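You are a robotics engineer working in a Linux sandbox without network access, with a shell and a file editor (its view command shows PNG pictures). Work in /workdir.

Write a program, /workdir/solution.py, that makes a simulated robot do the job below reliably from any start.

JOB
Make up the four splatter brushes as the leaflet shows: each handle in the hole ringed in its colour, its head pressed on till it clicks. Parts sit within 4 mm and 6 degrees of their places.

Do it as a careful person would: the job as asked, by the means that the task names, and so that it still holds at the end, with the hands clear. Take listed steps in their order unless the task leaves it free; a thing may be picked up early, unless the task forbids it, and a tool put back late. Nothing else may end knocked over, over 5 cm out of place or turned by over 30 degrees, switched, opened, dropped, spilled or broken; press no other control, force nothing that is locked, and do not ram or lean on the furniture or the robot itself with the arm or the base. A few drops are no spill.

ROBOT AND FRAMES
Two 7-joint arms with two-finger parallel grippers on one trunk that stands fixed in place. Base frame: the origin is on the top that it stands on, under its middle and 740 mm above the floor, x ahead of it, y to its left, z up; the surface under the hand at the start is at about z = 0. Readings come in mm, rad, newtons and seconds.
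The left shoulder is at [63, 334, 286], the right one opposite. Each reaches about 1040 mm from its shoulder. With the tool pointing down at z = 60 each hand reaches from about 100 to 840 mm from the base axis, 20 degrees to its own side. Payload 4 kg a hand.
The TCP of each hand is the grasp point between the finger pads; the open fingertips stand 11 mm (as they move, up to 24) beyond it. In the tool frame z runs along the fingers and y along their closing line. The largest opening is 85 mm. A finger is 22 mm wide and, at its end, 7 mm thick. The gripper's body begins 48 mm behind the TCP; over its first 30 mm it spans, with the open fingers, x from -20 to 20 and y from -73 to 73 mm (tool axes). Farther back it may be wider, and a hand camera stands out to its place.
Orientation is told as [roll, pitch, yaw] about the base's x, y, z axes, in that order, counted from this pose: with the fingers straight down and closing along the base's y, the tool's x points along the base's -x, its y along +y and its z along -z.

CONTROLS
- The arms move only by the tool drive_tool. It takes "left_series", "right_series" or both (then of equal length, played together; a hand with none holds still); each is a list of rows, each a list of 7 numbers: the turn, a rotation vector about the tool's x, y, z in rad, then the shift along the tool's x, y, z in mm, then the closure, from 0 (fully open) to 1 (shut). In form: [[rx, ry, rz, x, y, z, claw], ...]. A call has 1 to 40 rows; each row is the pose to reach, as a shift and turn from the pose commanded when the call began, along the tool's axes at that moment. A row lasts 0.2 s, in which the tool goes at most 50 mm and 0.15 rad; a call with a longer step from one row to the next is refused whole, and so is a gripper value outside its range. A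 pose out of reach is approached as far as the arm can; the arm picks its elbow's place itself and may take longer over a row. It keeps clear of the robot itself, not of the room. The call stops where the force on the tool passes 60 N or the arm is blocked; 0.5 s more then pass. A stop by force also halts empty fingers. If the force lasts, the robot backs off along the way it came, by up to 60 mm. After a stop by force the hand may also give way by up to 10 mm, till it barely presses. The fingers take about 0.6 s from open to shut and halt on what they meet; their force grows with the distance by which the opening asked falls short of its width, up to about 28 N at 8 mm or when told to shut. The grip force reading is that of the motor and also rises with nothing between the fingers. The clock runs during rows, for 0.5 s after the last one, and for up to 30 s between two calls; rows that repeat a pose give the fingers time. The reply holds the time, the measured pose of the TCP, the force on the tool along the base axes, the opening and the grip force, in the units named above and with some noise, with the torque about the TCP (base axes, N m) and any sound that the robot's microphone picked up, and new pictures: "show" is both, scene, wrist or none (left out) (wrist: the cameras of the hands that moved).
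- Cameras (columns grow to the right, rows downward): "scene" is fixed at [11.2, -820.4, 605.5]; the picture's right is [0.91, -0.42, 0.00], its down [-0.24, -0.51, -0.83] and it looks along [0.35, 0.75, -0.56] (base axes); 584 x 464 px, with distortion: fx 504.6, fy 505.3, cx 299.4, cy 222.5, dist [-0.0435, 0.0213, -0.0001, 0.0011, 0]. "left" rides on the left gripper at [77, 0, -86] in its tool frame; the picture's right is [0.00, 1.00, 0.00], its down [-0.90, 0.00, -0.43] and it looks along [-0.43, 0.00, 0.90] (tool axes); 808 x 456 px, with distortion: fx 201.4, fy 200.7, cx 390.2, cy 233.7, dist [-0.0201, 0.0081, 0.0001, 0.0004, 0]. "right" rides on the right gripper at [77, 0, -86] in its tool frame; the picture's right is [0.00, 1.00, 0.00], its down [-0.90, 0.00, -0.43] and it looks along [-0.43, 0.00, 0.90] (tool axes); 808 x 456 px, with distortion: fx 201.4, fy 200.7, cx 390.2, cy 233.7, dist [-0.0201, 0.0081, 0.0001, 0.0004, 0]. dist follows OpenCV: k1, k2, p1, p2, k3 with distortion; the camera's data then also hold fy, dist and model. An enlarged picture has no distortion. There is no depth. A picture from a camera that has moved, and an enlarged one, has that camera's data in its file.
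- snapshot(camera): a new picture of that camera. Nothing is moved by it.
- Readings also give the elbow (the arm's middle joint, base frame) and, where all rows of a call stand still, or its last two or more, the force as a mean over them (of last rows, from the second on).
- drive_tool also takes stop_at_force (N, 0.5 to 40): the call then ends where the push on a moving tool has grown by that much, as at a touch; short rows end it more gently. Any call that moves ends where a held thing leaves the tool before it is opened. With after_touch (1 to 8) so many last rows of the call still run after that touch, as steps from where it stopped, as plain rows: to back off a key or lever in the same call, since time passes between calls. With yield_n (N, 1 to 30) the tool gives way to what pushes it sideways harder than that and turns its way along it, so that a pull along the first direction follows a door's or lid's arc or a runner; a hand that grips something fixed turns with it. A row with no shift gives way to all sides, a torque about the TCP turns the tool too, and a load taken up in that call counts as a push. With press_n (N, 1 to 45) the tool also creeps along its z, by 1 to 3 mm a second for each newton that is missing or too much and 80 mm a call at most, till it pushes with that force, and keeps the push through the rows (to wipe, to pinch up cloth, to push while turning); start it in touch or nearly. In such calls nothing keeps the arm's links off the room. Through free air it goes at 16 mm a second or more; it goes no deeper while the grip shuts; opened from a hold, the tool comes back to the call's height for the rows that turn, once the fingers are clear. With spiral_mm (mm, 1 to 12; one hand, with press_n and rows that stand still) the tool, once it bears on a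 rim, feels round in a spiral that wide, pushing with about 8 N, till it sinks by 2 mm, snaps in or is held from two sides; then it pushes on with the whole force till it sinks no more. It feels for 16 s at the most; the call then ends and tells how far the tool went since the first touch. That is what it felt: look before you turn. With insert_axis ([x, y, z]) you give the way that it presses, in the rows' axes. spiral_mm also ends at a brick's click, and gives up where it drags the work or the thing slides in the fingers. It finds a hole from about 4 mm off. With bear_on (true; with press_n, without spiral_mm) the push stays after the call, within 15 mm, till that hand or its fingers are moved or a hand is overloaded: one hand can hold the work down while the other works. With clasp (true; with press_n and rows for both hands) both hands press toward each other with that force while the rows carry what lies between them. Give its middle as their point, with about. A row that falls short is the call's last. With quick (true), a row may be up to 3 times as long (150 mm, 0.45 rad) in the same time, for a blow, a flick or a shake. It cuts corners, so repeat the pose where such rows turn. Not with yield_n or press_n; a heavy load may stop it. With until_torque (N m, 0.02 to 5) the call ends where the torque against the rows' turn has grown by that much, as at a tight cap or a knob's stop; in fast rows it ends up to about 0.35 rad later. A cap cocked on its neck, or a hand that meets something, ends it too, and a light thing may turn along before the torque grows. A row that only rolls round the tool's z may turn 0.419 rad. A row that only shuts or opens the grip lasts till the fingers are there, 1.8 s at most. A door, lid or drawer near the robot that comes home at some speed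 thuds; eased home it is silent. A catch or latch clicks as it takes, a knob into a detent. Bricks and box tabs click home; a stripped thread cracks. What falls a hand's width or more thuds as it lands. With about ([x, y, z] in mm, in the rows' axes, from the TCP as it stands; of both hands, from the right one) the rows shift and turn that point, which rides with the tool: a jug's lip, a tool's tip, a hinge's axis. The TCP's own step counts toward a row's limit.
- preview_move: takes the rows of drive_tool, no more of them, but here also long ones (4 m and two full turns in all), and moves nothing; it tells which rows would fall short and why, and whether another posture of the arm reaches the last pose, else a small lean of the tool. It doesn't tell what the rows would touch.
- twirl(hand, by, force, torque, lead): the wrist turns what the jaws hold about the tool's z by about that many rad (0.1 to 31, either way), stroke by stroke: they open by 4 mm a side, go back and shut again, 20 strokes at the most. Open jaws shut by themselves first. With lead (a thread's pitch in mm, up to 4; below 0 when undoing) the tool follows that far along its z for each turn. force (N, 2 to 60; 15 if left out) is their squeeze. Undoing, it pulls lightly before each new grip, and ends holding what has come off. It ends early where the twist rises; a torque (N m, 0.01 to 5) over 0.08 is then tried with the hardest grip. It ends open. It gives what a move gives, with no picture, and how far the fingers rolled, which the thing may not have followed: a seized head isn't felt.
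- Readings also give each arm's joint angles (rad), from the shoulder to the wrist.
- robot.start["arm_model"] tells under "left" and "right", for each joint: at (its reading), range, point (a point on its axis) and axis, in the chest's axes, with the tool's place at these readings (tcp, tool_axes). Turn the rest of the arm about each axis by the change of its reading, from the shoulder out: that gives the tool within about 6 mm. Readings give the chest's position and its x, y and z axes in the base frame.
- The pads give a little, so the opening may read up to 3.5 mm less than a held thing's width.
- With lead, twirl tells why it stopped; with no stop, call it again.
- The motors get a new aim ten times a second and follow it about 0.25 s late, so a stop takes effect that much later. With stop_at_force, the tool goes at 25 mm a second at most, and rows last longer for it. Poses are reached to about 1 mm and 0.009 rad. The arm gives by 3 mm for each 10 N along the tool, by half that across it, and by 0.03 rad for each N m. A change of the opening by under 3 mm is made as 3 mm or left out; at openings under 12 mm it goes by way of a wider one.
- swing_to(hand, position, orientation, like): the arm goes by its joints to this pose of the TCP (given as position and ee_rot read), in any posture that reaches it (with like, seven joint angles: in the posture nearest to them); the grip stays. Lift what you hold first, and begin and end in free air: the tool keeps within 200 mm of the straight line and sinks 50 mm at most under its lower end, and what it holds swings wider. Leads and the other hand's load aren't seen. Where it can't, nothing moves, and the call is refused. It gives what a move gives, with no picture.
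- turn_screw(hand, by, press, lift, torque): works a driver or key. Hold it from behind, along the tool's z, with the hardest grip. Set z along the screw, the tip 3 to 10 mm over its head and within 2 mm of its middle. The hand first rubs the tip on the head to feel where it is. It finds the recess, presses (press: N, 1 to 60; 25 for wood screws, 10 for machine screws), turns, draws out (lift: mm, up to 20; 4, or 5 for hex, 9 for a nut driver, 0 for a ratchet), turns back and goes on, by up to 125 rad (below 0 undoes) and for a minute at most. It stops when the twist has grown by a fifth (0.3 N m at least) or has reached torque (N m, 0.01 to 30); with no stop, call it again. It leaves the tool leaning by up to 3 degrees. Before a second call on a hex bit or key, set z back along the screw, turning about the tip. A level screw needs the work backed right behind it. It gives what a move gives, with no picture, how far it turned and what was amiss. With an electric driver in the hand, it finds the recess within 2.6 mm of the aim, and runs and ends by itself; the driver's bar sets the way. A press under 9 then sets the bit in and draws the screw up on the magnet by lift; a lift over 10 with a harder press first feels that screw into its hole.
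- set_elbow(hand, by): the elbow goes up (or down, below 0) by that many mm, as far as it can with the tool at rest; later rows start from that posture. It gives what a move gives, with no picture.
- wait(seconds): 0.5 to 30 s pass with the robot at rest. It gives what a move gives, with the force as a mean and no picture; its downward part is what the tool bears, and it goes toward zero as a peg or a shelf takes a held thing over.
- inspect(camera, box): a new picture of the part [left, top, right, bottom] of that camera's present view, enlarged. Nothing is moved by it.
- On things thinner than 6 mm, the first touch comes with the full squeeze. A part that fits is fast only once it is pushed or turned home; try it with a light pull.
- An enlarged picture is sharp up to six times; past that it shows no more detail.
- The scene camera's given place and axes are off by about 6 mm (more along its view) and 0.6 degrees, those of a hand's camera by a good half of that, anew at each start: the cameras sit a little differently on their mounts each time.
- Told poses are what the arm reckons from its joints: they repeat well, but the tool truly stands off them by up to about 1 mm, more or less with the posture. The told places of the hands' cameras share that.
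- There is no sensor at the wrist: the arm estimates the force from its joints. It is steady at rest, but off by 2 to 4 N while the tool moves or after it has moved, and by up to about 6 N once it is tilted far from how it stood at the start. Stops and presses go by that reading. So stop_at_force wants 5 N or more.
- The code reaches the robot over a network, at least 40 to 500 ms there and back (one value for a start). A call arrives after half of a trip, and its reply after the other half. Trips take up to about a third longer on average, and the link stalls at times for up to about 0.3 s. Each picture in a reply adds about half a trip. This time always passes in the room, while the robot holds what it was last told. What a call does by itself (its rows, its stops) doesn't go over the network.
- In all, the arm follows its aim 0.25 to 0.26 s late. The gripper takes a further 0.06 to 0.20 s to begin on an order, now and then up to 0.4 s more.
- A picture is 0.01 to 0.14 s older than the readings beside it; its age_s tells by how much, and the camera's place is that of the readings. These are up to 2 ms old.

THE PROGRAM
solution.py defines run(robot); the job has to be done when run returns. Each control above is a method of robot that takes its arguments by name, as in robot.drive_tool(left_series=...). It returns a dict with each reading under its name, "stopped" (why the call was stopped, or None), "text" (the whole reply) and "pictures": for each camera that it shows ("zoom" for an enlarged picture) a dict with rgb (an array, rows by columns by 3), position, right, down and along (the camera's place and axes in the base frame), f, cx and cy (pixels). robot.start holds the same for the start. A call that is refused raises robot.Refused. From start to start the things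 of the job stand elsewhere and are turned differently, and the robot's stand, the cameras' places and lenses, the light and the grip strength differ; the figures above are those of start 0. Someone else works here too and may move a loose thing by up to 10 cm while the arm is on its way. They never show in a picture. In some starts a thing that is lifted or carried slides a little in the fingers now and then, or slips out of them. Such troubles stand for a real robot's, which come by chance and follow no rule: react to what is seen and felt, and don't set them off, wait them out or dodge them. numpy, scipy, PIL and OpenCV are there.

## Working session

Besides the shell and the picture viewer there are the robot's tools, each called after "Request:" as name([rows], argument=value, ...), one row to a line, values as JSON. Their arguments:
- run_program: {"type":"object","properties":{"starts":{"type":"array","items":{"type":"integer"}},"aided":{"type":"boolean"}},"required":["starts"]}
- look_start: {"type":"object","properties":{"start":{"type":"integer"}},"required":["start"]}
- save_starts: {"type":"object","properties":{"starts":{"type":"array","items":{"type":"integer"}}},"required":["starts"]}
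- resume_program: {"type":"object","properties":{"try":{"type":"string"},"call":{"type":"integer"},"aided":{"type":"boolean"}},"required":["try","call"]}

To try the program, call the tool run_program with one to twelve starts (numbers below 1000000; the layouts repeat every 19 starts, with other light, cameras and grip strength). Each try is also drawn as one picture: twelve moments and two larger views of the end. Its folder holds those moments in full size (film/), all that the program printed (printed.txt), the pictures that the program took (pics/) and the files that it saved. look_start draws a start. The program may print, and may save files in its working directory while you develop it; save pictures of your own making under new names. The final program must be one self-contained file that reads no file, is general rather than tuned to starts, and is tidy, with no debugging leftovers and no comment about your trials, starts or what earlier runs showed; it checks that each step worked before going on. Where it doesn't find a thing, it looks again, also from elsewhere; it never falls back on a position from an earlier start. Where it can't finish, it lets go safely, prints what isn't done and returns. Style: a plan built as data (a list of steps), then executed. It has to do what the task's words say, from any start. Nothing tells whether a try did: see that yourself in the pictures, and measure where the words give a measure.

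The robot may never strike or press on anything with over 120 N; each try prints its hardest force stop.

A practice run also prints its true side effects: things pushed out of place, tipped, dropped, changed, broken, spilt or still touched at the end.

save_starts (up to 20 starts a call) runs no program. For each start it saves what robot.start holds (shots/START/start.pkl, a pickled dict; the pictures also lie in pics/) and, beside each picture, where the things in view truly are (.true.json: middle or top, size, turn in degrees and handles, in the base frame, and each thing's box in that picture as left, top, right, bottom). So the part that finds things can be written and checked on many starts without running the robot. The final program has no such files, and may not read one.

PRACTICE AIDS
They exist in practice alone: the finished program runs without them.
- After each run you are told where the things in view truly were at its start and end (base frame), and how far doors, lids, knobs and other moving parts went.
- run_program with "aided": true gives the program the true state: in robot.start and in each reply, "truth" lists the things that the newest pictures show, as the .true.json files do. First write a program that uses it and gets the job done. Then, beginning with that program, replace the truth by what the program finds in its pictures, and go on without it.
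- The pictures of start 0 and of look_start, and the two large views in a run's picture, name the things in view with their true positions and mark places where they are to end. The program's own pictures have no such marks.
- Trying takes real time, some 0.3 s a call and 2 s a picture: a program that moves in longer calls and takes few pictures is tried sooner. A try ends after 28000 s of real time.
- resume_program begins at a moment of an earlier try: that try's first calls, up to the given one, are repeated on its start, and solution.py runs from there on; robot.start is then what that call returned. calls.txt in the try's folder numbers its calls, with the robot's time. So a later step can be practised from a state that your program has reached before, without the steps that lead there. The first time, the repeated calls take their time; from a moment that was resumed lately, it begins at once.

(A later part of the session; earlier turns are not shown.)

```bash
cd /workdir && cat src/f_*.py src/g_*.py src/h_*.py
```

```text
# ---------------------------------------------------------------- the workplace

TABLE = box((400, 0, -50), (3000, 3000, 50))
TRUNK = (rod((0, 0, 0), (0, 0, 75), 62), box((-110, 0, 400), (75, 110, 400)))
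UNSEEN = box((500, 0, 0), (380, 700, 280))
PARKING = ((260, 640, 420), (360, 560, 420), (140, 700, 440))


def down_at(point, yaw=0.0, roll=0.0):
    return Pose(np.array(point, float), turn([roll, 0, 0]) @ turn(yaw * UP) @ TOOL_DOWN)


@dataclass(frozen=True)
class Way:
    """Poses for the tool to pass through in straight lines; for work on a part: above it, near, there, away."""
    poses: tuple
    cost: float = 0.0
    opening: float = FULL_OPENING

    @property
    def there(self):
        return self.poses[2]


def choose(arm, ways, blocks, margin, limit=np.inf, later=lambda way: 0.0):
    """The cheapest way under a limit that the arm can follow: its cost, the way and the posture to begin it in.

    later tells what a way will cost in the moves that come after it.
    """
    best = (limit, None, None)
    for way in sorted(ways, key=lambda way: way.cost):
        if way.cost + 0.6 < best[0]:
            posture, strain = arm.reach(way.poses, blocks, hand_balls(way.opening), margin=margin)
            cost = way.cost + 0.3 * strain
            if cost < best[0]:
                best = min(best, (cost + later(way), way, posture), key=lambda choice: choice[0])
    return best


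class Cell:
    """The two arms, what is known of the things, and safe ways to move among them.

    places: the poses of the things, without the part in the hand; bare: the mat as last seen;
    fitted: handles seen in their holes and heads pressed home; misses: failed tries to grip each part.
    """

    def __init__(self, robot):
        self.arms = {hand: Arm(robot, hand) for hand in ("left", "right")}
        self.working = self.arms["left"]
        self.places, self.bare = {}, None
        self.fitted, self.misses = set(), Counter()
        self.troubles, self.upset, self.surveyed = 0, False, False
        scene_camera = robot.start["pictures"].get("scene")
        self.fixed = [TABLE, *TRUNK] + ([box(scene_camera["position"], (0, 0, 0), 50)] if scene_camera else [])

    def other(self, arm):
        return self.arms["left" if arm.hand == "right" else "right"]

    def use(self, arm):
        """Give an arm the table to itself."""
        self.park(self.other(arm))
        self.working = arm
        return arm

    def handy(self, arm, point):
        """Give the table to this arm or, if a point is too far from it, to the other."""
        return self.use(arm if np.linalg.norm((point - arm.chain.points[1])[:2]) < 670 else self.other(arm))

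    def in_stand(self):
        """The parts that stand in the stand or on a handle there."""
        return [name for name, pose in self.places.items() if name not in FIXTURES and is_upright(pose)
                and (np.abs(self.places["stand"].into(pose.p)[:2]) < (117, 31)).all()]

    def place_stand(self, stand):
        """Note a new place of the stand, and of what stands in it."""
        stand = Pose(stand.p * [1, 1, 0], stand.R)
        for name in self.in_stand():
            self.places[name] = stand @ self.places["stand"].inverse() @ self.places[name]
        self.places["stand"] = stand

    def things(self, without=()):
        blocks = [block for name, pose in self.places.items() if name not in without
                  for block in SHAPES[name].blocks(pose)]
        return self.fixed + blocks + [WALL.at(self.places["leaflet"]) if "leaflet" in self.places else UNSEEN]

    def obstacles(self, arm):
        return self.things() + self.other(arm).blocks()

    def travel(self, arm, posture):
        for stop in arm.route(posture, self.obstacles(arm), arm.balls()):
            arm.swing(stop)

    def go(self, arm, ways, margin=6.0, **options):
        """Swing to the beginning of the best of some ways, and return that way."""
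        _, way, posture = choose(arm, ways, self.obstacles(arm), margin, **options)
        if way is None:
            raise OutOfReach(f"the {arm.hand} hand cannot get there")
        self.travel(arm, posture)
        return way

    def park(self, arm):
        spots = [np.array(spot) * [1, arm.side, 1] for spot in PARKING]
        if min(np.linalg.norm(arm.pose.p - spot) for spot in spots) > 20:
            self.go(arm, [Way((down_at(spot, arm.side * 1.0),), 5.0 * rank) for rank, spot in enumerate(spots)])
        arm.parked = arm.blocks()

    def views(self, arm, point, span, rolls=(-2.1, 0.0, 2.1), height=85.0):
        """Close pictures of a point from several sides, got by rolling the wrist above it."""
        balls = arm.balls()
        balls = balls[(balls[:, :2] != 0).any(1) | (balls[:, 2] > 0)]
        swept = [np.column_stack([balls[:, :3] @ turn(angle * UP), balls[:, 3]]) for angle in np.arange(0.52, 6.2, 0.52)]
        away = unit((point - arm.chain.points[1]) * [1, 1, 0])
        leans = [np.zeros(3), 0.3 * away, -0.3 * away, 0.3 * heading(np.pi), 0.55 * away, -0.55 * away]
        choices = sorted(itertools.product(leans, (0, 50, 110)), key=lambda c: 200 * np.linalg.norm(c[0]) + c[1])
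        for lean, more in choices:
            R = turn(cross(UP, lean)) @ down_at(point, np.arctan2(-arm.pose.R[1, 0], -arm.pose.R[0, 0])).R
            pose = Pose(point - (height + more) * R[:, 2], R)
            posture, _ = arm.reach([pose], self.obstacles(arm), np.vstack([arm.balls(), *swept]), margin=15.0, spare=0.25)
            if posture is not None:
                break
        else:
            raise OutOfReach(f"the {arm.hand} hand cannot look there")
        views = []
        for roll in sorted(rolls, reverse=bool(arm.posture[6] > 0)):
            self.travel(arm, np.r_[posture[:6], roll])
            views.append(arm.look(point, span))
        return views


# ---------------------------------------------------------------- ways to hold a part

@dataclass(frozen=True)
class Grip:
    """A family of holds, each entry from the best choice to the worst.

    slants: degrees between the fingers and the part's axis, and whether the camera is on the
    side of its upper (1) or lower (-1) end; depths: how far the pads reach past the axis;
    fronts: how far they stay from the lower end; openings: of the fingers on their way there;
    widths: the least and the most that they may read once they are shut.
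    """
    slants: tuple
    depths: tuple
    fronts: tuple
    openings: tuple
    widths: tuple

    def holds(self, part, pose):
        """For each way that the hand can be turned to a part: (cost, opening, tool pose) of its holds, cheapest first."""
        if is_upright(pose):
            above, rolls, roll_cost = pose.R[:, 0], range(0, 360, 180 if part.bladed else 45), 0.0
        else:
            above, rolls, roll_cost = unit(UP - pose.axis[2] * pose.axis), (0, 10, -10, 20, -20, 32, -32), 0.25
        for (i, (slant, camera)), (j, roll) in itertools.product(enumerate(self.slants), enumerate(rolls)):
            out = turn(np.radians(roll) * pose.axis) @ above
            sin, cos = np.sin(np.radians(slant)), np.cos(np.radians(slant))
            R = axes_from(-cos * pose.axis - sin * out, camera * (sin * pose.axis - cos * out))
            holds = []
            for choice in itertools.product(*map(enumerate, (self.depths, self.fronts, self.openings))):
                ranks, (depth, front, opening) = zip(*choice)
                tips = pose.along(front + PAD_HALF * sin) + (PAD_HALF * abs(cos) - depth) * out
                corner = front + PAD_HALF * sin * (1 + np.sign(round(cos, 3)))
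                bite = depth - max(-corner, corner - part.barrel, 0) * abs(cos) / max(sin, 1e-9)
                cost = 0.3 * i + roll_cost * j + np.dot(ranks, (0.8, 0.4, 1.2))
                if bite > 2.2 or slant == 0:
                    holds.append((cost, opening, Pose(tips - PAD_TIP * R[:, 2], R)))
            yield sorted(holds, key=lambda hold: hold[0])


# A slanting hold lets the hand take a lying part and turn it upright.
HANDLE_GRIP = Grip(((45, -1), (52, -1), (38, -1), (60, -1)), (11, 8, 5.5, 4), (54, 47, 61, 40, 70), (28, 21), (11, 16))
RAISING_GRIP = Grip(((60, 1), (55, 1), (65, 1), (45, -1), (40, -1)), (6.5, 5.5, 4.5, 3.5), (2.5, 4.5), (28, 23), (14.5, 19.8))
# Any hold will do to move a part out of a tight corner.
FREEING_GRIP = Grip(tuple(itertools.product((90, 70, 110, 125), (1, -1))), (5, 3.5, 2.5), (0, 6, -6, 14, -12, 30), (28, 23), (3, 22))
# Just above a ferrule's taper the pads cannot slide down under a push, and they set a blade square.
BLADE_GRIP = Grip(((0, 1),), (PAD_HALF,), (32,), (28,), (2.2, 7.5))
FITTING_GRIPS = {
    "flat": BLADE_GRIP,
    "stencil": replace(BLADE_GRIP, fronts=(7,), openings=(32,), widths=(15.5, 20)),
    "fan": BLADE_GRIP,
    "round": replace(BLADE_GRIP, widths=(7.8, 13)),
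    **dict.fromkeys(RINGS, HANDLE_GRIP),
}


def free_holds(grip, part, pose, blocks):
    """For each way to turn the hand, the best hold that it can come down to without touching anything else."""
    blocks = [block for block in blocks if block.distance(pose.p) < 350]
    near = [TABLE] + [block for block in blocks if block.distance(pose.along(part.length / 2)) < 90]
    width = 2 * part.radii(12.0)[1]
    bodies = {opening: (hand_balls(opening), finger_points(width, opening)) for opening in grip.openings}
    backs = np.array([0, 5, 12, 25, 45])[:, None, None] * UP
    for holds in grip.holds(part, pose):
        best = (np.inf,)
        for cost, opening, tool in itertools.takewhile(lambda hold: hold[0] < best[0], holds):
            balls, points = bodies[opening]
            gap = clearance(near, tool.out(points - backs)).min()
            if gap > 0.8 and clearance(blocks, tool.out(balls[:, :3] - backs), balls[:, 3]).min() > 3:
                best = min(best, (cost + 2 * max(2 - gap, 0), opening, tool), key=lambda hold: hold[0])
        if best[0] < np.inf:
            yield best


# ---------------------------------------------------------------- looking for the things

# Sets of places to look from; y counts towards the looking arm's own side.
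LOOKOUTS = (((350, 230, 400), (350, -230, 400)),
            ((400, 380, 380), (330, 60, 420), (400, -180, 380)),
            ((300, 140, 440), (470, 330, 350), (310, -200, 360)))
LEAST_MATCH = {"leaflet": 0.55, "stand": 0.18, "rack": 0.35, "board": 0.3}
LEAST_FIT, FAINT_FIT = 0.2, 0.15
HAIR_TINTS = {"flat": (-0.78, 0.63, -0.48), "stencil": (-0.12, 0.21, -0.18),
              "fan": (-0.14, 0.25, -0.24), "round": (-1.05, 0.26, -0.01)}


def label(name):
    return f"{name} handle" if name in RINGS else f"{name} head" if name in HEADS else name


def overview(cell, arm, attempt):
    """Wide pictures of the whole table, from other places after each failure."""
    cell.use(arm)
    spots, views = np.array(LOOKOUTS[(cell.troubles + attempt) % len(LOOKOUTS)]) * [1, arm.side, 1], []
    for spot in sorted(spots, key=lambda spot: spot[1] * np.sign(-arm.pose.p[1])):
        cell.go(arm, [Way((down_at(spot, 0, -arm.side * lean),), 20 * lean) for lean in (0, 0.3, 0.5)])
        view = arm.zoom([arm.lens["cx"] - 235, 0, arm.lens["cx"] + 235, 265])
        views.append(view.behind(SHAPES[arm.load].blocks(arm.pose @ arm.held) if arm.load else []))
    return views


def table_chart(views, hidden=()):
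    chart = Chart(views, np.arange(70, 700, 3.0), np.arange(-620, 560, 3.0))
    chart.hide([*hidden, *(rod((60, y, 0), (60, y, 250), 48) for y in (-330, 330))])
    return chart


def follow_stand(cell, arm, sighting, views):
    """Keep the stand's known place unless wide views show it elsewhere; then measure it from close by."""
    last, ends = cell.places["stand"], [[-90, 0, 0], [90, 0, 0]]
    fits = [fit_level(FIXTURES["stand"], pose, views, 3.0, (5, 3), spacing=2.5) for pose in (last, sighting)]
    pose, fit = best_of([(fits[0][0], fits[0][1] + 0.05), fits[1]])
    note("follow", "stand", (fits[0][1], fits[1][1], np.abs(pose.out(ends) - last.out(ends)).max()), pose)  #dbg
    if fit > FAINT_FIT and np.abs(pose.out(ends) - last.out(ends)).max() > 4:
        cell.place_stand(pose)
        views = cell.views(arm, pose.out(RING_TOP * UP), 250, height=150)
        cell.place_stand(fit_level(FIXTURES["stand"], pose, views, 3.0, (6, 3))[0])


def find_fixtures(cell, arm, views):
    chart = table_chart(views)
    arm.mat, cell.bare = chart.mat, chart.bare_mat()
    for name, low, high in (("leaflet", -0.6, 0.6), ("stand", 0, 2 * np.pi), ("rack", 0, np.pi), ("board", 0, np.pi)):
        pose, match = chart.find(STAMPS[name], low, high)
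        if name != "leaflet":
            pose, _ = fit_level(SHAPES[name], pose, views, 5.0, (10, 4), spacing=2.5)
        note("fixture", name, match, pose)  #dbg
        if name == "stand" and name in cell.places:
            follow_stand(cell, arm, pose, views)
        elif match > LEAST_MATCH[name]:
            cell.places[name] = pose
        if name in cell.places:
            chart.hide(SHAPES[name].blocks(cell.places[name]))
        elif name in ("leaflet", "stand"):
            raise Trouble(f"the {name} is not in view")


def handle_guess(chart, colour, heights):
    """The pose of a lying handle that best matches a chart, and how well."""
    (pose, match), height = max(((chart.find(handle_stamp(colour, height), 0, 2 * np.pi), height) for height in heights),
                                key=lambda found: found[0][1])
    return lying(HANDLE, pose.p + height * UP, SHOULDER / 2, yaw_of(pose)), match


def survey(cell, arm, attempt=0):
    """Note where the fixtures and the loose handles are; returns a chart that shows the loose heads."""
    views = overview(cell, arm, attempt)
    find_fixtures(cell, arm, views)
    chart = table_chart(views, [block for name in ("leaflet", *cell.in_stand())
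                                for block in SHAPES[name].blocks(cell.places[name])])
    for colour in RINGS:
        if colour not in (arm.load, *cell.in_stand()):
            cell.places.pop(colour, None)
            guess, match = handle_guess(chart, colour, (25, 9, 59))
            note("sighted", colour, match, guess)  #dbg
            if match > 0.4:
                cell.places[colour] = guess
    return chart


def calibrate(cell, hand):
    """Find the stand, and from its rings how the hand's camera sits on its mount."""
    arm = cell.arms[hand]
    cell.places.pop("stand", None)
    find_fixtures(cell, arm, overview(cell, arm, 0))
    middle = cell.places["stand"].out(RING_TOP * UP)
    views = cell.views(arm, middle, 250, height=75) + cell.views(arm, middle, 250, rolls=(-1.0, 1.2), height=200)
    arm.mount, stand = true_mount(views, CAMERA, cell.places["stand"])
    cell.place_stand(stand)
    note("calibrated", "stand", 0, stand)  #dbg
    return True


def chart_about(arm, views, point, half, pitch):
    steps = np.arange(-half, half, pitch)
    chart = Chart(views, point[0] + steps, point[1] + steps, arm.mat)
    chart.hide([])
    return chart


def examine_handle(cell, arm, colour, spot):
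    """Look closely for a lying handle, and note its pose if it is there."""
    views = cell.views(arm, spot, 140, rolls=(-1.0, 1.0))
    guess, _ = handle_guess(chart_about(arm, views, spot, 85, 2.0), colour, (7, 16, 25, 40, 59))
    guesses = [lying(HANDLE, guess.along(SHOULDER / 2), SHOULDER / 2, np.arctan2(*guess.axis[1::-1]) + flip, dip)
               for flip in (0, np.pi) for dip in (0, -0.3, 0.3)]
    pose, fit = best_fit(HANDLE, guesses, views)
    body, spigot = (colours(tint_along(pose, views, *stretch) - arm.mat) for stretch in ((10, 85), (98, 104)))
    note("examine", colour, (fit, body[colour], spigot["metal"]), pose)  #dbg
    if fit > LEAST_FIT and body[colour] > 0.5 and spigot["metal"] > 0.3:
        cell.places[colour] = pose


def head_fit(arm, name, guesses, views):
    """The pose in which a head best explains the views, and how well its outline and its hair's tint agree."""
    pose, fit = best_fit(HEADS[name], guesses, views)
    off = (tint_along(pose, views, 36, 45) - arm.mat - HAIR_TINTS[name]) / [0.5, 0.12, 0.14]
    note("kind", name, (fit, *off), pose)  #dbg
    return pose, fit - 0.02 * (off ** 2).sum()


def examine_spot(cell, arm, spot):
    """Look closely at a spot, and note which head is there and how it lies."""
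    views = cell.views(arm, spot, 100)
    chart, fits = chart_about(arm, views, spot, 51, 1.5), {}
    shines = {height: chart.spottiness("metal", height)[16:-16, 16:-16] for height in (9, 17, 33, 61)}
    height = max(shines, key=lambda height: shines[height].max())
    ferrule = chart.grid[16:-16, 16:-16].reshape(-1, 3)[shines[height].argmax()] + height * UP
    for name, part in HEADS.items():
        if name not in cell.in_stand():
            guesses = [lying(part, ferrule, 16, yaw, 0.15) for yaw in np.arange(12) * np.pi / 6]
            guesses += [level(*point[:2], 0, yaw) for point in (ferrule, spot) for yaw in (0, np.pi / 2)]
            fits[name] = head_fit(arm, name, guesses, views)
    name = max(fits, key=lambda name: fits[name][1])
    note("spot", name, [fit[1] for fit in fits.values()], fits[name][0])  #dbg
    if fits[name][1] > LEAST_FIT:
        cell.places[name] = fits[name][0]


def examine(cell, arm, name):
    """Look closely where a part was last seen; it is forgotten unless it is still about there."""
    part, last = SHAPES[name], cell.places[name]
    arm = cell.handy(arm, last.p)
    if is_upright(last):
        views = cell.views(arm, last.along(part.length - 30), 85)
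        screens = [block for other in ("stand", *cell.in_stand()) if other != name and other not in RINGS
                   for block in SHAPES[other].blocks(cell.places[other])]
        pose, fit = shaken_fit(part, last, [view.behind(screens) for view in views])
        note("upright", name, fit, pose)  #dbg
        if fit > LEAST_FIT and pose.axis[2] > 0.99:
            cell.places[name] = pose
            return
    del cell.places[name]
    if name in RINGS:
        examine_handle(cell, arm, name, last.along(50))
    else:
        examine_spot(cell, arm, last.along(16))


def search_heads(cell, arm, chart, name):
    """Examine each clear spot of metal that no known head explains, and fainter spots till the head is found."""
    def unexplained(spot):
        known = [cell.places[head].along(16) for head in HEADS if head in cell.places]
        return all(np.linalg.norm(spot - point) > 25 for point in seen + known)

    def on_table(spots):
        return [spot for spot in spots if cv2.pointPolygonTest(table, spot[:2].tolist(), False) >= 0]

    seen, table = [], cv2.convexHull(cell.bare[0][:, :2].astype(np.float32))
    clear = on_table(chart.spots("metal", 0.25))[:6]
    faint = [spot for spot in on_table(chart.spots("thing", 0.25)) if clearance(cell.things()[1:], spot[None]) > 12]
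    for rank, spot in enumerate(clear + faint[:3] + chart.spots("metal", 0.1)[:7]):
        if unexplained(spot) and (name not in cell.places or rank < len(clear) and set(HEADS) - set(cell.in_stand())):
            seen.append(spot)
            with contextlib.suppress(OutOfReach):
                examine_spot(cell, cell.handy(arm, spot), spot)


def locate(cell, arm, name, seat):
    """Make sure where a part is now; one that is not on the table may have dropped into its seat."""
    for attempt in range(4):
        if attempt or name not in cell.places or not cell.surveyed:
            chart = survey(cell, cell.other(arm) if attempt == 2 else arm, attempt)
            if name in HEADS:
                search_heads(cell, arm, chart, name)
            cell.surveyed = True
        if attempt == 1:
            cell.places.setdefault(name, seat)
        if name in cell.places:
            examine(cell, arm, name)
        if name in cell.places:
            return cell.places[name]
    raise Trouble(f"the {label(name)} is nowhere to be seen")
```

```bash
cd /workdir && cat src/i_*.py src/j_*.py
```

```text
# ---------------------------------------------------------------- handling the parts

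STAND_OFF, LIFT, RELEASE = 45.0, 60.0, 14.0
LIGHT_PRESS, FULL_PRESS = 17.0, 32.0


def ways_to_put(held, opening, targets):
    """Ways that bring a part, held so, straight down to each of some (cost, pose)."""
    tools = [(cost, target @ held.inverse()) for cost, target in targets]
    return [Way((tool.shifted((LIFT + 30) * UP), tool.shifted(45 * UP), tool, tool.shifted(25 * UP - STAND_OFF * tool.axis)),
                cost, opening) for cost, tool in tools]


def way_to_take(tool, cost, opening):
    near = tool.shifted(-STAND_OFF * tool.axis)
    return Way((near.shifted(40 * UP), near, tool, tool.shifted(LIFT * UP)), cost, opening)


def seat(cell, name):
    """Where a part belongs: a handle in its hole, a head on its handle's shoulder."""
    return cell.places["stand"] @ level(RINGS[BRUSHES.get(name, name)], 0, HOLE_FLOOR + SHOULDER * (name in HEADS), 0)


def headings(place, count):
    return [place @ level(0, 0, 0, yaw) for yaw in np.arange(count) * 2 * np.pi / count]


def fitted_poses(cell, name):
    """(cost, pose) for each way that a part may be turned on its seat."""
    return [(0, pose) for pose in headings(seat(cell, name), 2 if SHAPES[name].bladed else 8 if name in HEADS else 16)]


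def next_grip(name, pose):
    return RAISING_GRIP if name in HEADS and not is_upright(pose) else FITTING_GRIPS[name]


def best_take(cell, arm, name, pose, grips, limit=np.inf, onward=True):
    """The cheapest way to take a part, in its fitting grip only so that it can be brought onward to its seat.

    Earlier grips and this arm are preferred; the choice grows freer with each failed try.
    """
    def later(way):
        puts = ways_to_put(way.there.inverse() @ pose, grip.widths[1] + RELEASE, fitted_poses(cell, name))
        fine = grip is not FITTING_GRIPS[name] or not onward or any(choose(taker, [put], blocks, 2.0)[1] for put in puts)
        return 0.0 if fine else np.inf

    things, best = cell.things([name]), (limit, None)
    for rank, grip in enumerate(grips):
        if 5 * rank + 1 > best[0]:
            break
        holds = list(free_holds(grip, SHAPES[name], pose, things))
        for taker, extra in ((arm, 5 * rank), (cell.other(arm), 5 * rank + 2.5)):
            blocks = things + cell.other(taker).parked
            ways = [way_to_take(tool, cost + extra + arm.rng.uniform(0, 3 * cell.misses[name]), opening)
                    for cost, opening, tool in holds]
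            cost, way, posture = choose(taker, ways, blocks, 2.0, best[0], later)
            if way is not None:
                best = (cost, (taker, grip, way, posture))
    return best[1]


def squared(held, flat):
    """A pose in the hand as the pads leave it: the axis midway between them, a blade flat against them."""
    return Pose(held.p * [1, 0, 1], axes_from(held.axis * [1, 0, 1], held.R[:, 0] * [1, not flat, 1]))


def take(cell, name, arm, grip, way, posture):
    """Come down on a part, aim once more by a close picture and shut the fingers on it."""
    part, last = SHAPES[name], cell.places[name]
    cell.misses[name] += 1
    cell.travel(cell.use(arm), posture)
    arm.opening = way.opening
    arm.glide(way.poses[1])
    middle = last.along(part.length / 2)
    pose, fit = fit_outline(part, last, [arm.look(middle, 1.5 * part.length)],
                            freedoms(np.diag([1.0, 1.0, 0.3]), [0.02 * UP]), middle, (3.5,))
    note("pregrasp", name, (fit, arm.side, way.cost, np.degrees(angle_between(-way.there.axis, last.axis)), *last.into(pose.p)), pose)  #dbg
    if fit < FAINT_FIT:
        raise Trouble(f"the {label(name)} is no longer where it was")
    arm.glide(pose @ last.inverse() @ way.there)
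    arm.grip(0)
    note("shut", name, (arm.width, *arm.read("ft_force")), pose)  #dbg
    del cell.places[name]
    if not grip.widths[0] < arm.width < grip.widths[1]:
        arm.grip(way.opening)
        raise Trouble(f"the fingers did not shut on the {label(name)}")
    arm.load, arm.hold, arm.held = name, grip, squared(arm.pose.inverse() @ pose, grip is BLADE_GRIP)
    arm.deliveries, arm.clicked, cell.misses[name] = 0, False, 0
    return arm


def check_hold(arm):
    if arm.width < 1.8:
        name, arm.load = arm.load, None
        raise Trouble(f"the {label(name)} slipped out of the fingers")


def gauge(arm):
    """Measure anew how the load sits in the fingers; returns the view, or None if the load is not made out in it."""
    def fit_after(swivel=0.0, slide=0.0):
        spin = turn([0, swivel, 0])
        slip = Pose(pivot - spin @ pivot + slide * before.axis, spin)
        return fit_outline(part, tool @ slip @ before, [view], basis, tool.out(pivot), (4, 2))

    check_hold(arm)
    part, tool, before = SHAPES[arm.load], arm.pose, arm.held
    view = arm.look(tool.out(before.along(0.2 * part.length)), 1.7 * part.length)
    pivot = before.along(before.into([0, 0, PAD_TIP - 10])[2])
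    (x, y, z), along = tool.R.T, tool.R @ before.axis
    basis = freedoms([2.0 * along, 0.3 * y, 0.8 * cross(along, y)], [0.01 * x, 0.05 * y, 0.01 * z])
    pose, fit = fit_after()
    pose, fit = best_of([(pose, fit + 0.03), *map(fit_after, (0.15, -0.15, 0.35, -0.35)),
                         *(fit_after(slide=slide) for slide in (-10, -5, 5))])
    if fit < LEAST_FIT:
        pose, fit = best_of(fit_after(swivel, slide) for swivel in np.arange(-1.5, 1.6, 0.15) for slide in (0, -12))
    held = tool.inverse() @ pose
    note("gauge", arm.load, (fit, *(held.p - arm.held.p), np.degrees(turn_between(arm.held.R, held.R))[1]), pose)  #dbg
    if fit < LEAST_FIT:
        return None
    arm.held = held
    if angle_between(held.axis, before.axis) > 0.25:
        raise Trouble(f"the {label(arm.load)} has turned in the fingers")
    return view


def carry(cell, arm, targets, **options):
    """Carry the load to above the best of some (cost, pose), and return that pose."""
    check_hold(arm)
    way = cell.go(arm, ways_to_put(arm.held, arm.width + RELEASE, targets), margin=2.0, **options)
    check_hold(arm)
    return way.there @ arm.held


def least_turned(target, arm, bladed=False):
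    """The pose that lays the load's axis, and maybe its blade, along a target's with the least turn."""
    x = (arm.pose @ arm.held).R[:, 0]
    return Pose(target.p, axes_from(target.axis, target.R[:, 0] * np.sign(x @ target.R[:, 0]) if bladed else x))


def draw_back(arm):
    """Take the empty hand away along its fingers, and open it wide."""
    arm.glide(arm.pose.shifted(-STAND_OFF * arm.pose.axis))
    arm.glide(arm.pose.shifted(25 * UP))
    arm.grip(FULL_OPENING)


def let_go(cell, arm):
    """Stop pushing, open the fingers, note where the load was left and draw back."""
    check_hold(arm)
    arm.slide(arm.pose)
    cell.places[arm.load], arm.load = arm.pose @ arm.held, None
    arm.grip(arm.width + RELEASE)
    draw_back(arm)


def free_spots(cell, arm, room):
    """(cost, place) of the handiest places on the bare mat that have this much room round them."""
    spots, bare = cell.bare
    gap = np.minimum(bare, clearance(cell.things()[1:], spots[:, None] + 10 * UP))
    own, other = (np.linalg.norm((spots - either.chain.points[1])[:, :2], axis=1) for either in (arm, cell.other(arm)))
    cost = (np.linalg.norm(spots - arm.pose.p, axis=1) / 200 + np.abs(own - 450) / 150
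            + np.maximum(room + 30 - gap, 0) / 15 + np.maximum(300 - other, 0) / 20)
    chosen = []
    for k in np.argsort(cost):
        if gap[k] > room and spots[k, 0] > 240 and all(np.linalg.norm(spots[k] - spot) > 70 for _, spot in chosen):
            chosen.append((cost[k], spots[k]))
    return chosen[:5]


def places_to_stand(cell, arm):
    return [(cost, pose) for cost, spot in free_spots(cell, arm, 55) for pose in headings(level(*spot, 0), 8)]


def places_to_lay(cell, arm):
    """Poses for the load to lie on the mat, the hand above it and its upper end towards the shoulder."""
    part, targets = SHAPES[arm.load], []
    rolled = Pose(np.zeros(3), axes_from(UP, arm.held.R.T @ [0.01, 0, -1])).inverse()
    for cost, spot in free_spots(cell, arm, part.length / 2 + 25):
        inward = np.arctan2(*(arm.chain.points[1] - spot)[1::-1])
        for swerve in (0.3, -0.3, 0.9, -0.9, 1.5, -1.5, 2.3, -2.3):
            axis = heading(inward + swerve)
            targets.append((cost + swerve ** 2, Pose(spot + 9.5 * UP - part.length / 2 * axis, axes_from(axis, UP)) @ rolled))
    return targets


def put_aside(cell, arm):
    """Stand the head in the hand on the mat if its hold allows that, else lay the load there."""
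    def later(way):
        pose = way.there @ arm.held
        return 0.0 if best_take(cell, arm, arm.load, pose, [next_grip(arm.load, pose)], 5.0) else 6.0

    standing = places_to_stand(cell, arm) if arm.load in HEADS and arm.hold is not FREEING_GRIP else []
    target = carry(cell, arm, standing + [(cost + 20, pose) for cost, pose in places_to_lay(cell, arm)], later=later)
    arm.glide((target @ arm.held.inverse()).shifted(50 * UP))
    gauge(arm)
    tool = least_turned(target, arm) @ arm.held.inverse()
    if not arm.slide(tool.shifted(16 * UP), step=5.0, stop_at_force=12):
        arm.slide(tool.shifted(-8 * UP), step=1.5, stop_at_force=6)
    note("down", arm.load, (arm.pose.p[2] - tool.p[2], *arm.read("ft_force")), arm.pose @ arm.held)  #dbg
    let_go(cell, arm)


def hover(arm, height, aim):
    """Hold the load a little above the pose that aim finds in a picture, till a new picture asks for no change."""
    for _ in range(4):
        view = gauge(arm)
        if view is None:
            raise Trouble(f"the {label(arm.load)} is not where it was in the fingers")
        tool = aim(view) @ arm.held.inverse()
        goal, here = tool.shifted(height * UP), arm.pose
        if np.linalg.norm(goal.p - here.p) < 3 and np.linalg.norm(turn_between(here.R, goal.R)) < 0.04:
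            break
        arm.glide(goal)
    return tool


def sits(pose, place, above=2.2):
    """Whether a part stands at a place, and no more than so far above it."""
    off = place.into(pose.p)
    return np.linalg.norm(off[:2]) < 7 and -3.5 < off[2] < above and angle_between(pose.axis, UP) < 0.08


def insert_handle(cell, arm, colour):
    """Bring the handle in the hand down into its hole."""
    def aim(view):
        stand, fit = fit_level(FIXTURES["stand"], cell.places["stand"], [view], 1.5, (5, 2))
        note("ring", "stand", (fit, *cell.places["stand"].into(stand.p)), stand)  #dbg
        if fit < LEAST_FIT:
            raise Trouble("the stand is no longer where it was")
        hole = stand @ level(RINGS[colour], 0, HOLE_FLOOR, 0)
        if np.linalg.norm(hole.p - seat(cell, colour).p) > 4:
            cell.place_stand(stand)
        return least_turned(hole, arm)

    target = carry(cell, arm, fitted_poses(cell, colour))
    arm.glide((target @ arm.held.inverse()).shifted(58 * UP))
    for _ in range(3):
        tool = hover(arm, 58, aim)
        arm.glide(tool.shifted(40 * UP))
        arm.slide(tool.shifted(-3 * UP), step=3.0, stop_at_force=14)
        note("insert", colour, (arm.pose.p[2] - tool.p[2], *arm.read("ft_force")), arm.pose @ arm.held)  #dbg
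        if arm.pose.p[2] < tool.p[2] + 12:
            return let_go(cell, arm)
        arm.slide(tool.shifted(58 * UP))
    raise Trouble(f"the {colour} handle does not go into its hole")


def mount_head(cell, arm, name, colour):
    """Bring the head in the hand down over the handle's spigot, and press it home."""
    def aim(view):
        last = cell.places[colour]
        basis = freedoms(np.diag([1.5, 1.5, 0.2]), 0.008 * np.eye(3)[:2])
        pose, fit = fit_outline(HANDLE, last, [view], basis, last.along(15), (5, 2))
        note("spigot", colour, (fit, *(pose.along(107) - last.along(107))), pose)  #dbg
        if fit < FAINT_FIT:
            cell.fitted.discard(colour)
            raise Trouble(f"the {colour} handle is no longer where it was")
        cell.places[colour] = pose
        return Pose(pose.along(SHOULDER), target.R)

    target = carry(cell, arm, fitted_poses(cell, name))
    arm.glide((target @ arm.held.inverse()).shifted(32 * UP))
    tool = hover(arm, 32, aim)
    arm.glide(tool.shifted(17 * UP))
    arm.slide(tool.shifted(-1 * UP), step=1.5, stop_at_force=7)
    note("mount", name, (arm.pose.p[2] - tool.p[2], *arm.read("ft_force")), arm.pose @ arm.held)  #dbg
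    maybe_on_rim = arm.pose.p[2] > tool.p[2] + 9.3
    press(arm, LIGHT_PRESS if maybe_on_rim else FULL_PRESS)
    if not (arm.clicked or gauge(arm) and sits(arm.pose @ arm.held, target)):
        raise Trouble(f"the {name} head did not click onto its handle")
    cell.fitted.add(name)
    let_go(cell, arm)


def press(arm, force):
    """Push the head in the hand down a little at a time, till it clicks, takes this force or has gone too far."""
    rest, deepest = arm.read("ft_force")[2], arm.pose.p[2] - 12
    for _ in range(16):
        if arm.clicked or arm.read("ft_force")[2] - rest > force or arm.pose.p[2] < deepest:
            break
        arm.slide(arm.aim.shifted(-2.4 * UP), step=0.8)
        check_hold(arm)
    note("press", arm.load, (arm.clicked, _, arm.width, *arm.read("ft_force")), arm.pose @ arm.held)  #dbg


def reseat_head(cell, arm, name, place):
    """Turn a head that is on its spigot to the right heading and press it home, without lifting it."""
    home = name in cell.fitted and sits(cell.places[name], place)
    choice = best_take(cell, arm, name, cell.places[name], [FITTING_GRIPS[name]], onward=False)
    if choice is None:
        raise Trouble(f"the {name} head cannot be gripped on its handle")
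    arm = take(cell, name, *choice)
    arm.clicked |= home
    target = least_turned(Pose((arm.pose @ arm.held).p, place.R), arm, HEADS[name].bladed)
    arm.slide(target @ arm.held.inverse(), stop_at_force=12)
    press(arm, FULL_PRESS)
    cell.fitted.add(name)
    let_go(cell, arm)


def pick_up(cell, arm, name):
    """Lift a part in the most useful hold that its place allows, or else a neighbour that hems it in."""
    def distance(other):
        return np.linalg.norm(cell.places[other].along(30) - cell.places[name].along(30))

    loose = set(cell.places) - set(FIXTURES) - set(cell.in_stand())
    for part in sorted(filter(lambda other: distance(other) < 110, loose | {name}), key=distance):
        pose = cell.places[part]
        choice = best_take(cell, arm, part, pose, [next_grip(part, pose), FREEING_GRIP])
        if choice is not None:
            arm = take(cell, part, *choice)
            cell.fitted.discard(part)
            arm.glide(arm.pose.shifted(LIFT * UP))
            return check_hold(arm)
    raise Trouble(f"the {label(name)} cannot be gripped where it is")


def ready_to_deliver(arm, name):
    """Whether the hand has this part in the hold for fitting it, and has not yet failed twice with that hold."""
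    arm.deliveries += 1
    return arm.load == name and arm.hold is FITTING_GRIPS[name] and arm.deliveries <= 2


# ---------------------------------------------------------------- the job
# Each move brings its step nearer to its goal, and returns True only once the goal is seen to hold.

def raise_hands(cell):
    for arm in cell.arms.values():
        arm.slide(arm.pose.shifted(max(380 - arm.pose.p[2], 0) * UP), step=40)
    return all(arm.pose.p[2] > 350 for arm in cell.arms.values())


def set_handle(cell, colour):
    if ready_to_deliver(cell.working, colour):
        insert_handle(cell, cell.working, colour)
    elif cell.working.load:
        put_aside(cell, cell.working)
    elif sits(locate(cell, cell.arms["left"], colour, seat(cell, colour)), seat(cell, colour)):
        cell.fitted.add(colour)
    else:
        pick_up(cell, cell.arms["left"], colour)
    return colour in cell.fitted


def fit_head(cell, name, colour):
    if colour not in cell.fitted:
        set_handle(cell, colour)
    elif ready_to_deliver(cell.working, name):
        mount_head(cell, cell.working, name, colour)
    elif cell.working.load:
        put_aside(cell, cell.working)
    else:
        pose = locate(cell, cell.arms["right"], name, seat(cell, name))
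        place = seat(cell, name)
        twist = np.arcsin(abs(pose.R[:, 0] @ place.R[:, 1])) * HEADS[name].bladed
        if name in cell.fitted and sits(pose, place) and twist < 0.17:
            return True
        if sits(pose, place, above=9):
            reseat_head(cell, cell.arms["right"], name, place)
        else:
            pick_up(cell, cell.arms["right"], name)
    return False


@dataclass(frozen=True)
class Step:
    goal: str
    move: object
    details: tuple = ()


PLAN = [
    Step("raise the hands", raise_hands),
    *(Step(f"calibrate the {hand} camera", calibrate, (hand,)) for hand in ("right", "left")),
    *(Step(f"stand the {colour} handle in its hole", set_handle, (colour,)) for colour in BRUSHES.values()),
    *(Step(f"press the {head} head onto the {colour} handle", fit_head, (head, colour)) for head, colour in BRUSHES.items()),
    *(Step(f"check the {head} brush once more", fit_head, (head, colour)) for head, colour in list(BRUSHES.items())[:-1]),
]
MOVES_PER_STEP = 24


def get_clear(arm):
    """Take a hand, with or without its load, away from whatever it is near, as far as the arm can."""
    if arm.load and arm.width < 1.8:
        arm.load = None
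    with contextlib.suppress(OutOfReach):
        if arm.load:
            arm.glide(arm.pose.shifted(np.clip(260 - arm.pose.p[2], 0, LIFT + 30) * UP))
        elif arm.pose.p[2] < 230:
            draw_back(arm)
    if not arm.load:
        arm.grip(FULL_OPENING)


def carry_out(cell, step):
    """Repeat a step's move till its goal holds; after any trouble, get clear and look over the table first."""
    for _ in range(MOVES_PER_STEP):
        try:
            if cell.upset:
                get_clear(cell.working)
                if cell.working.load:
                    survey(cell, cell.working)
                cell.upset = cell.surveyed = False
            if step.move(cell, *step.details):
                return True
        except (Trouble, cell.working.robot.Refused) as trouble:
            print(f"Trouble while trying to {step.goal}: {trouble}")
            cell.troubles, cell.upset = cell.troubles + 1, True
            if cell.troubles > 6: return False  #dbg
    return False


def finish(cell):
    """Put down whatever is still held, and take the hands away."""
    arm = cell.working
    with contextlib.suppress(Trouble, arm.robot.Refused):
        if cell.upset:
            get_clear(arm)
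        if arm.load:
            put_aside(cell, arm)
    with contextlib.suppress(Trouble, arm.robot.Refused):
        if arm.load:
            arm.slide(arm.pose.shifted(-arm.pose.p[2] * UP), step=5.0, stop_at_force=10)
            let_go(cell, arm)
    with contextlib.suppress(Trouble, arm.robot.Refused):
        cell.park(arm)


def run(robot):
    robot = spy(robot)  #dbg
    cell = Cell(robot)
    undone = list(itertools.dropwhile(lambda step: carry_out(cell, step), PLAN))
    finish(cell)
    for step in undone:
        print(f"Not done: {step.goal}")
    if not undone:
        print("All four brushes are made up.")
```

```bash
cd /workdir && cat dev/sim.py dev/mock.py dev/trace.py dev/res.py dev/q.py
```

```text
"""Whole plan on kinematics alone, with perfect sight. usage: sim.py seedbase starts..."""
exec(open("/workdir/dev/mock.py").read())
exec("".join(open(f).read() for f in sorted(glob.glob("/workdir/src/*.py"))))
H={}
for k in (0,1): H.update(pickle.load(open(f'/workdir/dev/heads{k}.pk','rb')))
import os
if not os.path.exists('/workdir/dev/worlds.pk'):
    W={}
    for i in range(19):
        T=pickle.load(open(glob.glob(f'/workdir/runs/{RUNS2[i]}/**/data.pkl',recursive=True)[0],'rb'))['truth']
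        W[i]={n:true_pose(n,t) for n,t in T.items() if n in SHAPES}
        for n in HEADS: W[i][n]=Pose(*H[RUNS2[i],n][:2])
        W[i]={n:(p.p,p.R) for n,p in W[i].items()}
    pickle.dump(W,open('/workdir/dev/worlds.pk','wb'))
W=pickle.load(open('/workdir/dev/worlds.pk','rb'))
LOGQ=[]; ROUTES=[]; OUT=[]; WORLD={}; STATE={}
def note(tag,name,values,pose):
    if tag=='pregrasp': OUT.append("%s%s%.0f/%.1f"%(name[:3],'L' if values[1]>0 else 'R',values[3],values[2]))
def spy(r): return r
class M(Mock):
    low=1e9; high=0
    def put(s,h,q):
        r=Mock.put(s,h,q); r['stopped']=None; r['text']='heard: snap' if STATE.get('press') else ''; return r
    def swing_to(s,hand,position,orientation,like):
        if STATE['cell'].arms[hand].load: s.high=max(s.high,position[2])
        LOGQ.append((s.i,hand,bool(STATE['cell'].arms[hand].load),*position,*like))
        s.swings=getattr(s,'swings',0)+1
        return s.put(hand,np.array(like))
    def drive_tool(s,**k):
        for h in ('left','right'):
            if h+'_series' in k:
                q=np.array(s.r[h+'_joint angles'])[None]; p,R,_,_=s.ch[h].forward(q); P=Pose(p[0],R[0]); ch=s.ch[h]
                for row in k[h+'_series']: q,ok=ch.solve(P@Pose(np.array(row[3:6]),turn(row[:3])),q)
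                if not ok[0]: OUT.append('(short)')
                s.put(h,q[0]); c=k[h+'_series'][-1][6]; s.r[h+'_grip_width']=85*(1-c) if c<1 else STATE['w']
        return s.r
def fit_outline(shape,pose,*a,**k): return pose,0.5
def shaken_fit(part,pose,views): return pose,0.5
def gauge(arm): return 1
def find_fixtures(cell,arm,views):
    cell.places.update({n:WORLD[n] for n in FIXTURES})
    P=np.array(list(itertools.product(range(70,650,18),range(-620,560,18),[0])),float)
    room=np.minimum(clearance([b for n,p in WORLD.items() if n!=arm.load for b in SHAPES[n].blocks(p)],P[:,None]+10*UP),np.minimum(np.minimum(P[:,1]-STATE['edge'],615-P[:,0]),560-P[:,1]))
    cell.bare=P[room>12],room[room>12]
def true_mount(views,mount,stand): return mount,stand
def survey(cell,arm,attempt=0):
    overview(cell,arm,attempt); find_fixtures(cell,arm,0); cell.places.update({n:WORLD[n] for n in RINGS if n!=arm.load})
def examine_handle(cell,arm,colour,spot): cell.views(arm,spot,140,rolls=(-1.,1.)); cell.places[colour]=WORLD[colour]
def examine_spot(cell,arm,spot):
    cell.views(arm,spot,100); n=min(HEADS,key=lambda n:np.linalg.norm(WORLD[n].along(16)-spot)); cell.places[n]=WORLD[n]
def search_heads(cell,arm,chart,name):
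    for n in HEADS:
        if n not in cell.places: examine_spot(cell,cell.handy(arm,WORLD[n].p),WORLD[n].along(16))
_take,_let_go,_Cell,_mount=take,let_go,Cell,mount_head
def take(cell,name,arm,grip,way,posture):
    STATE['w']=np.mean(grip.widths); return _take(cell,name,arm,grip,way,posture)
def let_go(cell,arm):
    n=arm.load; p=arm.pose@arm.held
    z=(0 if p.p[2]<10 else 20.5 if n in RINGS else 115.5) if is_upright(p) else (6.7 if n in RINGS else 9.5)
    arm.slide(arm.pose.shifted((z-p.p[2])*UP)); _let_go(cell,arm); WORLD[n]=cell.places[n]
    if z<10: OUT[-1]+=('^' if z==0 else '_')+('(%.0f,%.0f)'%tuple(WORLD[n].p[:2]) if os.environ.get('V') else '')
def press(arm,f): arm.clicked=True
def Cell(robot): STATE['cell']=_Cell(robot); return STATE['cell']
_route=Arm.route
def route(s,goal,*a):
    r=_route(s,goal,*a); ROUTES.append((s.robot.i,s.hand,s.load,s.posture,r)); return r
Arm.route=route
import builtins
def print(*a):
    if not a[0].startswith(('All four','Not done: check')): OUT.append('\n      '+a[0][-75:])
def scatter(rng):
    for n in (*RINGS,*HEADS):
        if rng.random()<0.5:
            for _ in range(100):
                c=WORLD[n].along(30)+rng.uniform(0,200)*heading(rng.uniform(0,6.3)); c[2]=7.5
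                P=lying(SHAPES[n],c,30,rng.uniform(0,6.3),0.0 if n in RINGS else 0.1)
                bl=[b for m,p in WORLD.items() if m!=n for b in SHAPES[m].blocks(p)]+[WALL.at(WORLD['leaflet']),*TRUNK]+[rod((63,y,0),(63,y,200),60) for y in(-334,334)]
                if c[0]>110 and c[1]>STATE['edge']+20 and clearance(bl,SHAPES[n].balls(P)[:,:3])>14: WORLD[n]=P; break
if __name__=='__main__':
  seed=int(sys.argv[1])
  for i in map(int,sys.argv[2:]):
    t0=time.time(); OUT.clear(); WORLD.update({n:Pose(*p) for n,p in W[i].items()}); m=M(i); m.i=i; STATE['edge']={1:-490,2:-490,3:-490,10:-550}.get(i,-600)
    if seed: scatter(np.random.default_rng(seed+i))
    run(m); builtins.print('%2d'%i,' '.join(OUT),'| sw%d hi%.0f %.0fs'%(m.swings,m.high,time.time()-t0),flush=True)

  pickle.dump((LOGQ,ROUTES),open('/tmp/logq%s.pk'%sys.argv[2],'wb'))
from common import *
import json
exec(open('/workdir/dev/dbg.py').read())
def truth_of(s):
    T={}
    for f in glob.glob(f'/workdir/shots/{s}/pics/*.true.json'):
        for t in json.load(open(f))['things']: T[t['name']]=t
    return list(T.values())
class Mock:
    class Refused(Exception): pass
    def __init__(s,n):
        s.start=pickle.load(open(f'/workdir/shots/{n}/start.pkl','rb')); s.start['truth']=truth_of(n); s.r=dict(s.start); s.ch={h:Chain(s.start,h) for h in('left','right')}; s.dist=0; s.n=0
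    def put(s,h,q):
        s.dist+=np.abs(q-s.r[h+'_joint angles']).max(); s.n+=1
        p,R,_,_=s.ch[h].forward(q); s.r=dict(s.r); s.r[h+'_position']=p[0]; s.r[h+'_ee_rot']=Rotation.from_matrix(R[0]@TOOL_DOWN).as_euler('xyz'); s.r[h+'_joint angles']=q; return s.r
    def swing_to(s,hand,position,orientation,like): return s.put(hand,np.array(like))
    def drive_tool(s,**k):
        for h in ('left','right'):
            if h+'_series' in k:
                q=np.array(s.r[h+'_joint angles'])[None]; p,R,_,_=s.ch[h].forward(q); P=Pose(p[0],R[0])
                for row in k[h+'_series']: q,ok=s.ch[h].solve(P@Pose(np.array(row[3:6]),turn(row[:3])),q)
                if not ok[0]: print('   (short)')
                s.put(h,q[0])
        return s.r
    def inspect(s,camera,box): return {'pictures':{'zoom':dict(rgb=np.zeros((8,8,3)),f=1,cx=0,cy=0)}}

import pickle, time, traceback
np.set_printoptions(precision=2, suppress=True, linewidth=200)
TRUE = {"brush stand": "stand", "handle board": "rack", "brush head board": "board", "brush leaflet": "leaflet"}
class Spy:
    def __init__(s, robot):
        s._r = robot; s.T = {}; s.start = robot.start; s.Refused = robot.Refused; s.n = 0; s.t = 0; s.pics = []; s.notes = []; s.see(robot.start)
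    def see(s, r):
        for t in r.get("truth", []): s.T[TRUE.get(t["name"], t["name"].split()[0])] = t
    def __getattr__(s, name):
        f = getattr(s._r, name)
        def call(**k):
            try: r = f(**k)
            except s.Refused as e:
                h = k.get("hand"); print("REFUSED", name, e, {a: np.array(b) for a, b in k.items()}, "from", h and np.array(s.last[h + "_joint angles"]), h and s.last[h + "_position"]); raise
            s.n += 1; s.t = r.get("t", s.t); s.see(r)
            if "t" in r and "left_position" in r: s.last = r
            if name == "swing_to":
                h = k["hand"]; dq = np.abs(np.array(r[h + "_joint angles"]) - k["like"]).max()
                if VERBOSE or dq > 0.3: print("   swing", s.n, h, np.array(k["position"]), np.array(k["like"]), "dq %.2f" % dq)
            if r.get("stopped") and "stop_at_force" not in k or r.get("stopped") and "as much as was asked" not in r["stopped"]: print("   STOPPED", s.n, name, r["stopped"])
            return r
        return call
def spy(robot):
    global SPY
    SPY = Spy(robot); return SPY
_zoom = Arm.zoom
def zoom(self, frame):
    v = _zoom(self, frame)
    SPY.pics.append(dict(n=SPY.n, hand=self.hand, png=cv2.imencode(".png", v.rgb.astype("u1")[:, :, ::-1])[1], f=v.f, cx=v.centre[0], cy=v.centre[1], w=self.width,
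                         tool=(v.tool.p, v.tool.R), camera=(v.camera.p, v.camera.R), mat=self.mat, truth=dict(SPY.T)))
    return v
Arm.zoom = zoom
def note(tag, name, values, pose):
    SPY.notes.append(dict(tag=tag, name=name, values=values, pose=(pose.p, pose.R), pic=len(SPY.pics) - 1, n=SPY.n))
    if tag in QUIET: return
    t = SPY.T.get(name); s = ""
    c = pose.p if name in FIXTURES else pose.along(SHAPES[name].length / 2)
    if t is not None:
        s = "err %s" % np.round(c - t["centre"], 1)[:2 if name in FIXTURES else 3] + " true tilt %s yaw %s" % (t["tilt"], t["yaw"])
    print("[%d p%d %.0fs] %s %s" % (SPY.n, len(SPY.pics) - 1, SPY.t, tag, name), np.round(np.array(values, float), 2), "at", np.round(c, 1),
          "tilt %.1f yaw %.1f" % (np.degrees(angle_between(pose.axis, UP)), np.degrees(yaw_of(pose))), s)
VERBOSE = False; QUIET = ("fixture", "sighted", "hover", "ring", "kind")
_slide = Arm.slide
def slide(self, goal, *a, **k):
    here = self.pose; r = _slide(self, goal, *a, **k)
    if VERBOSE or not r and np.linalg.norm(goal.p - self.pose.p) > 1.2: print("   slide", SPY.n, goal.p - here.p, "left", goal.p - self.pose.p, np.degrees(turn_between(self.pose.R, goal.R)), self.read("ft_force"))
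    return r
Arm.slide = slide
_run = run
import sys, builtins
LOG = open("log.txt", "w"); BRIEF = []
def print(*a, **k):
    builtins.print(*a, file=LOG); LOG.flush()
    s = " ".join(map(str, a))
    if s.startswith(("Trouble", "Not done", "END", "Traceback", "REFUSED", "   STOPPED", "All four")): builtins.print("[%d] %s" % (SPY.n, s[-600:]))
def run(robot):
    try:
        _run(robot)
    except Exception:
        print(traceback.format_exc())
    pickle.dump(dict(pics=SPY.pics, notes=SPY.notes), open("data.pkl", "wb"))
    print("END", SPY.n, "calls", len(SPY.pics), "pics", SPY.t, "s; cpu %.0f" % time.process_time())
"""Final truth of aided runs against the stand, from data.pkl."""
import sys, glob, pickle, numpy as np
for r in sys.argv[1:]:
    d=glob.glob('/workdir/runs/%03d_*'%int(r))[0]; D=pickle.load(open(d+'/data.pkl','rb')); T=D['pics'][-1]['truth']
    s=T['stand']; out=[]
    for h,c in (("flat","red"),("stencil","blue"),("fan","black"),("round","yellow")):
        out.append("%s z%.0f/%.0f t%d%s"%(h,T[h]['centre'][2],T[c]['centre'][2],T[h]['tilt']," y%+d"%((T[h]['yaw']-s['yaw']+90)%180-90) if h in('flat','fan') else ""))
    print(d.split('/')[-1],"; ".join(out))
exec(open("/workdir/dev/mock.py").read())
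L=[];R=[]
for k in (0,10): a,b=pickle.load(open(f'/tmp/logq{k}.pk','rb')); L+=a; R+=b
c={h:Chain(pickle.load(open('/workdir/shots/0/start.pkl','rb')),h) for h in('left','right')}
for h in c:
    A=np.array([l[3:] for l in L if l[1]==h]); print(h,c[h].low,c[h].high); print(np.percentile(A,[0,1,5,50,95,99,100],axis=0))
print(len(R),sum(len(r[4])>1 for r in R))
for i,h,load,q,r in R:
    Q=np.array([q]+r); path=np.vstack([np.linspace(a,b,15) for a,b in zip(Q,Q[1:])]); p,Rm,_,_=c[h].forward(path); d=np.abs(np.diff(Q,axis=0))[:,:6].max(1).sum()
    if p[:,2].max()>520 or p[:,0].min()<100 or Rm[:,2,2].max()>0.3 or load and d>3: print(i,h,load,len(r),'d %.1f zmax %.0f xmin %.0f up %.1f'%(d,p[:,2].max(),p[:,0].min(),Rm[:,2,2].max()),np.round(q,1),np.round(r[-1],1))
```

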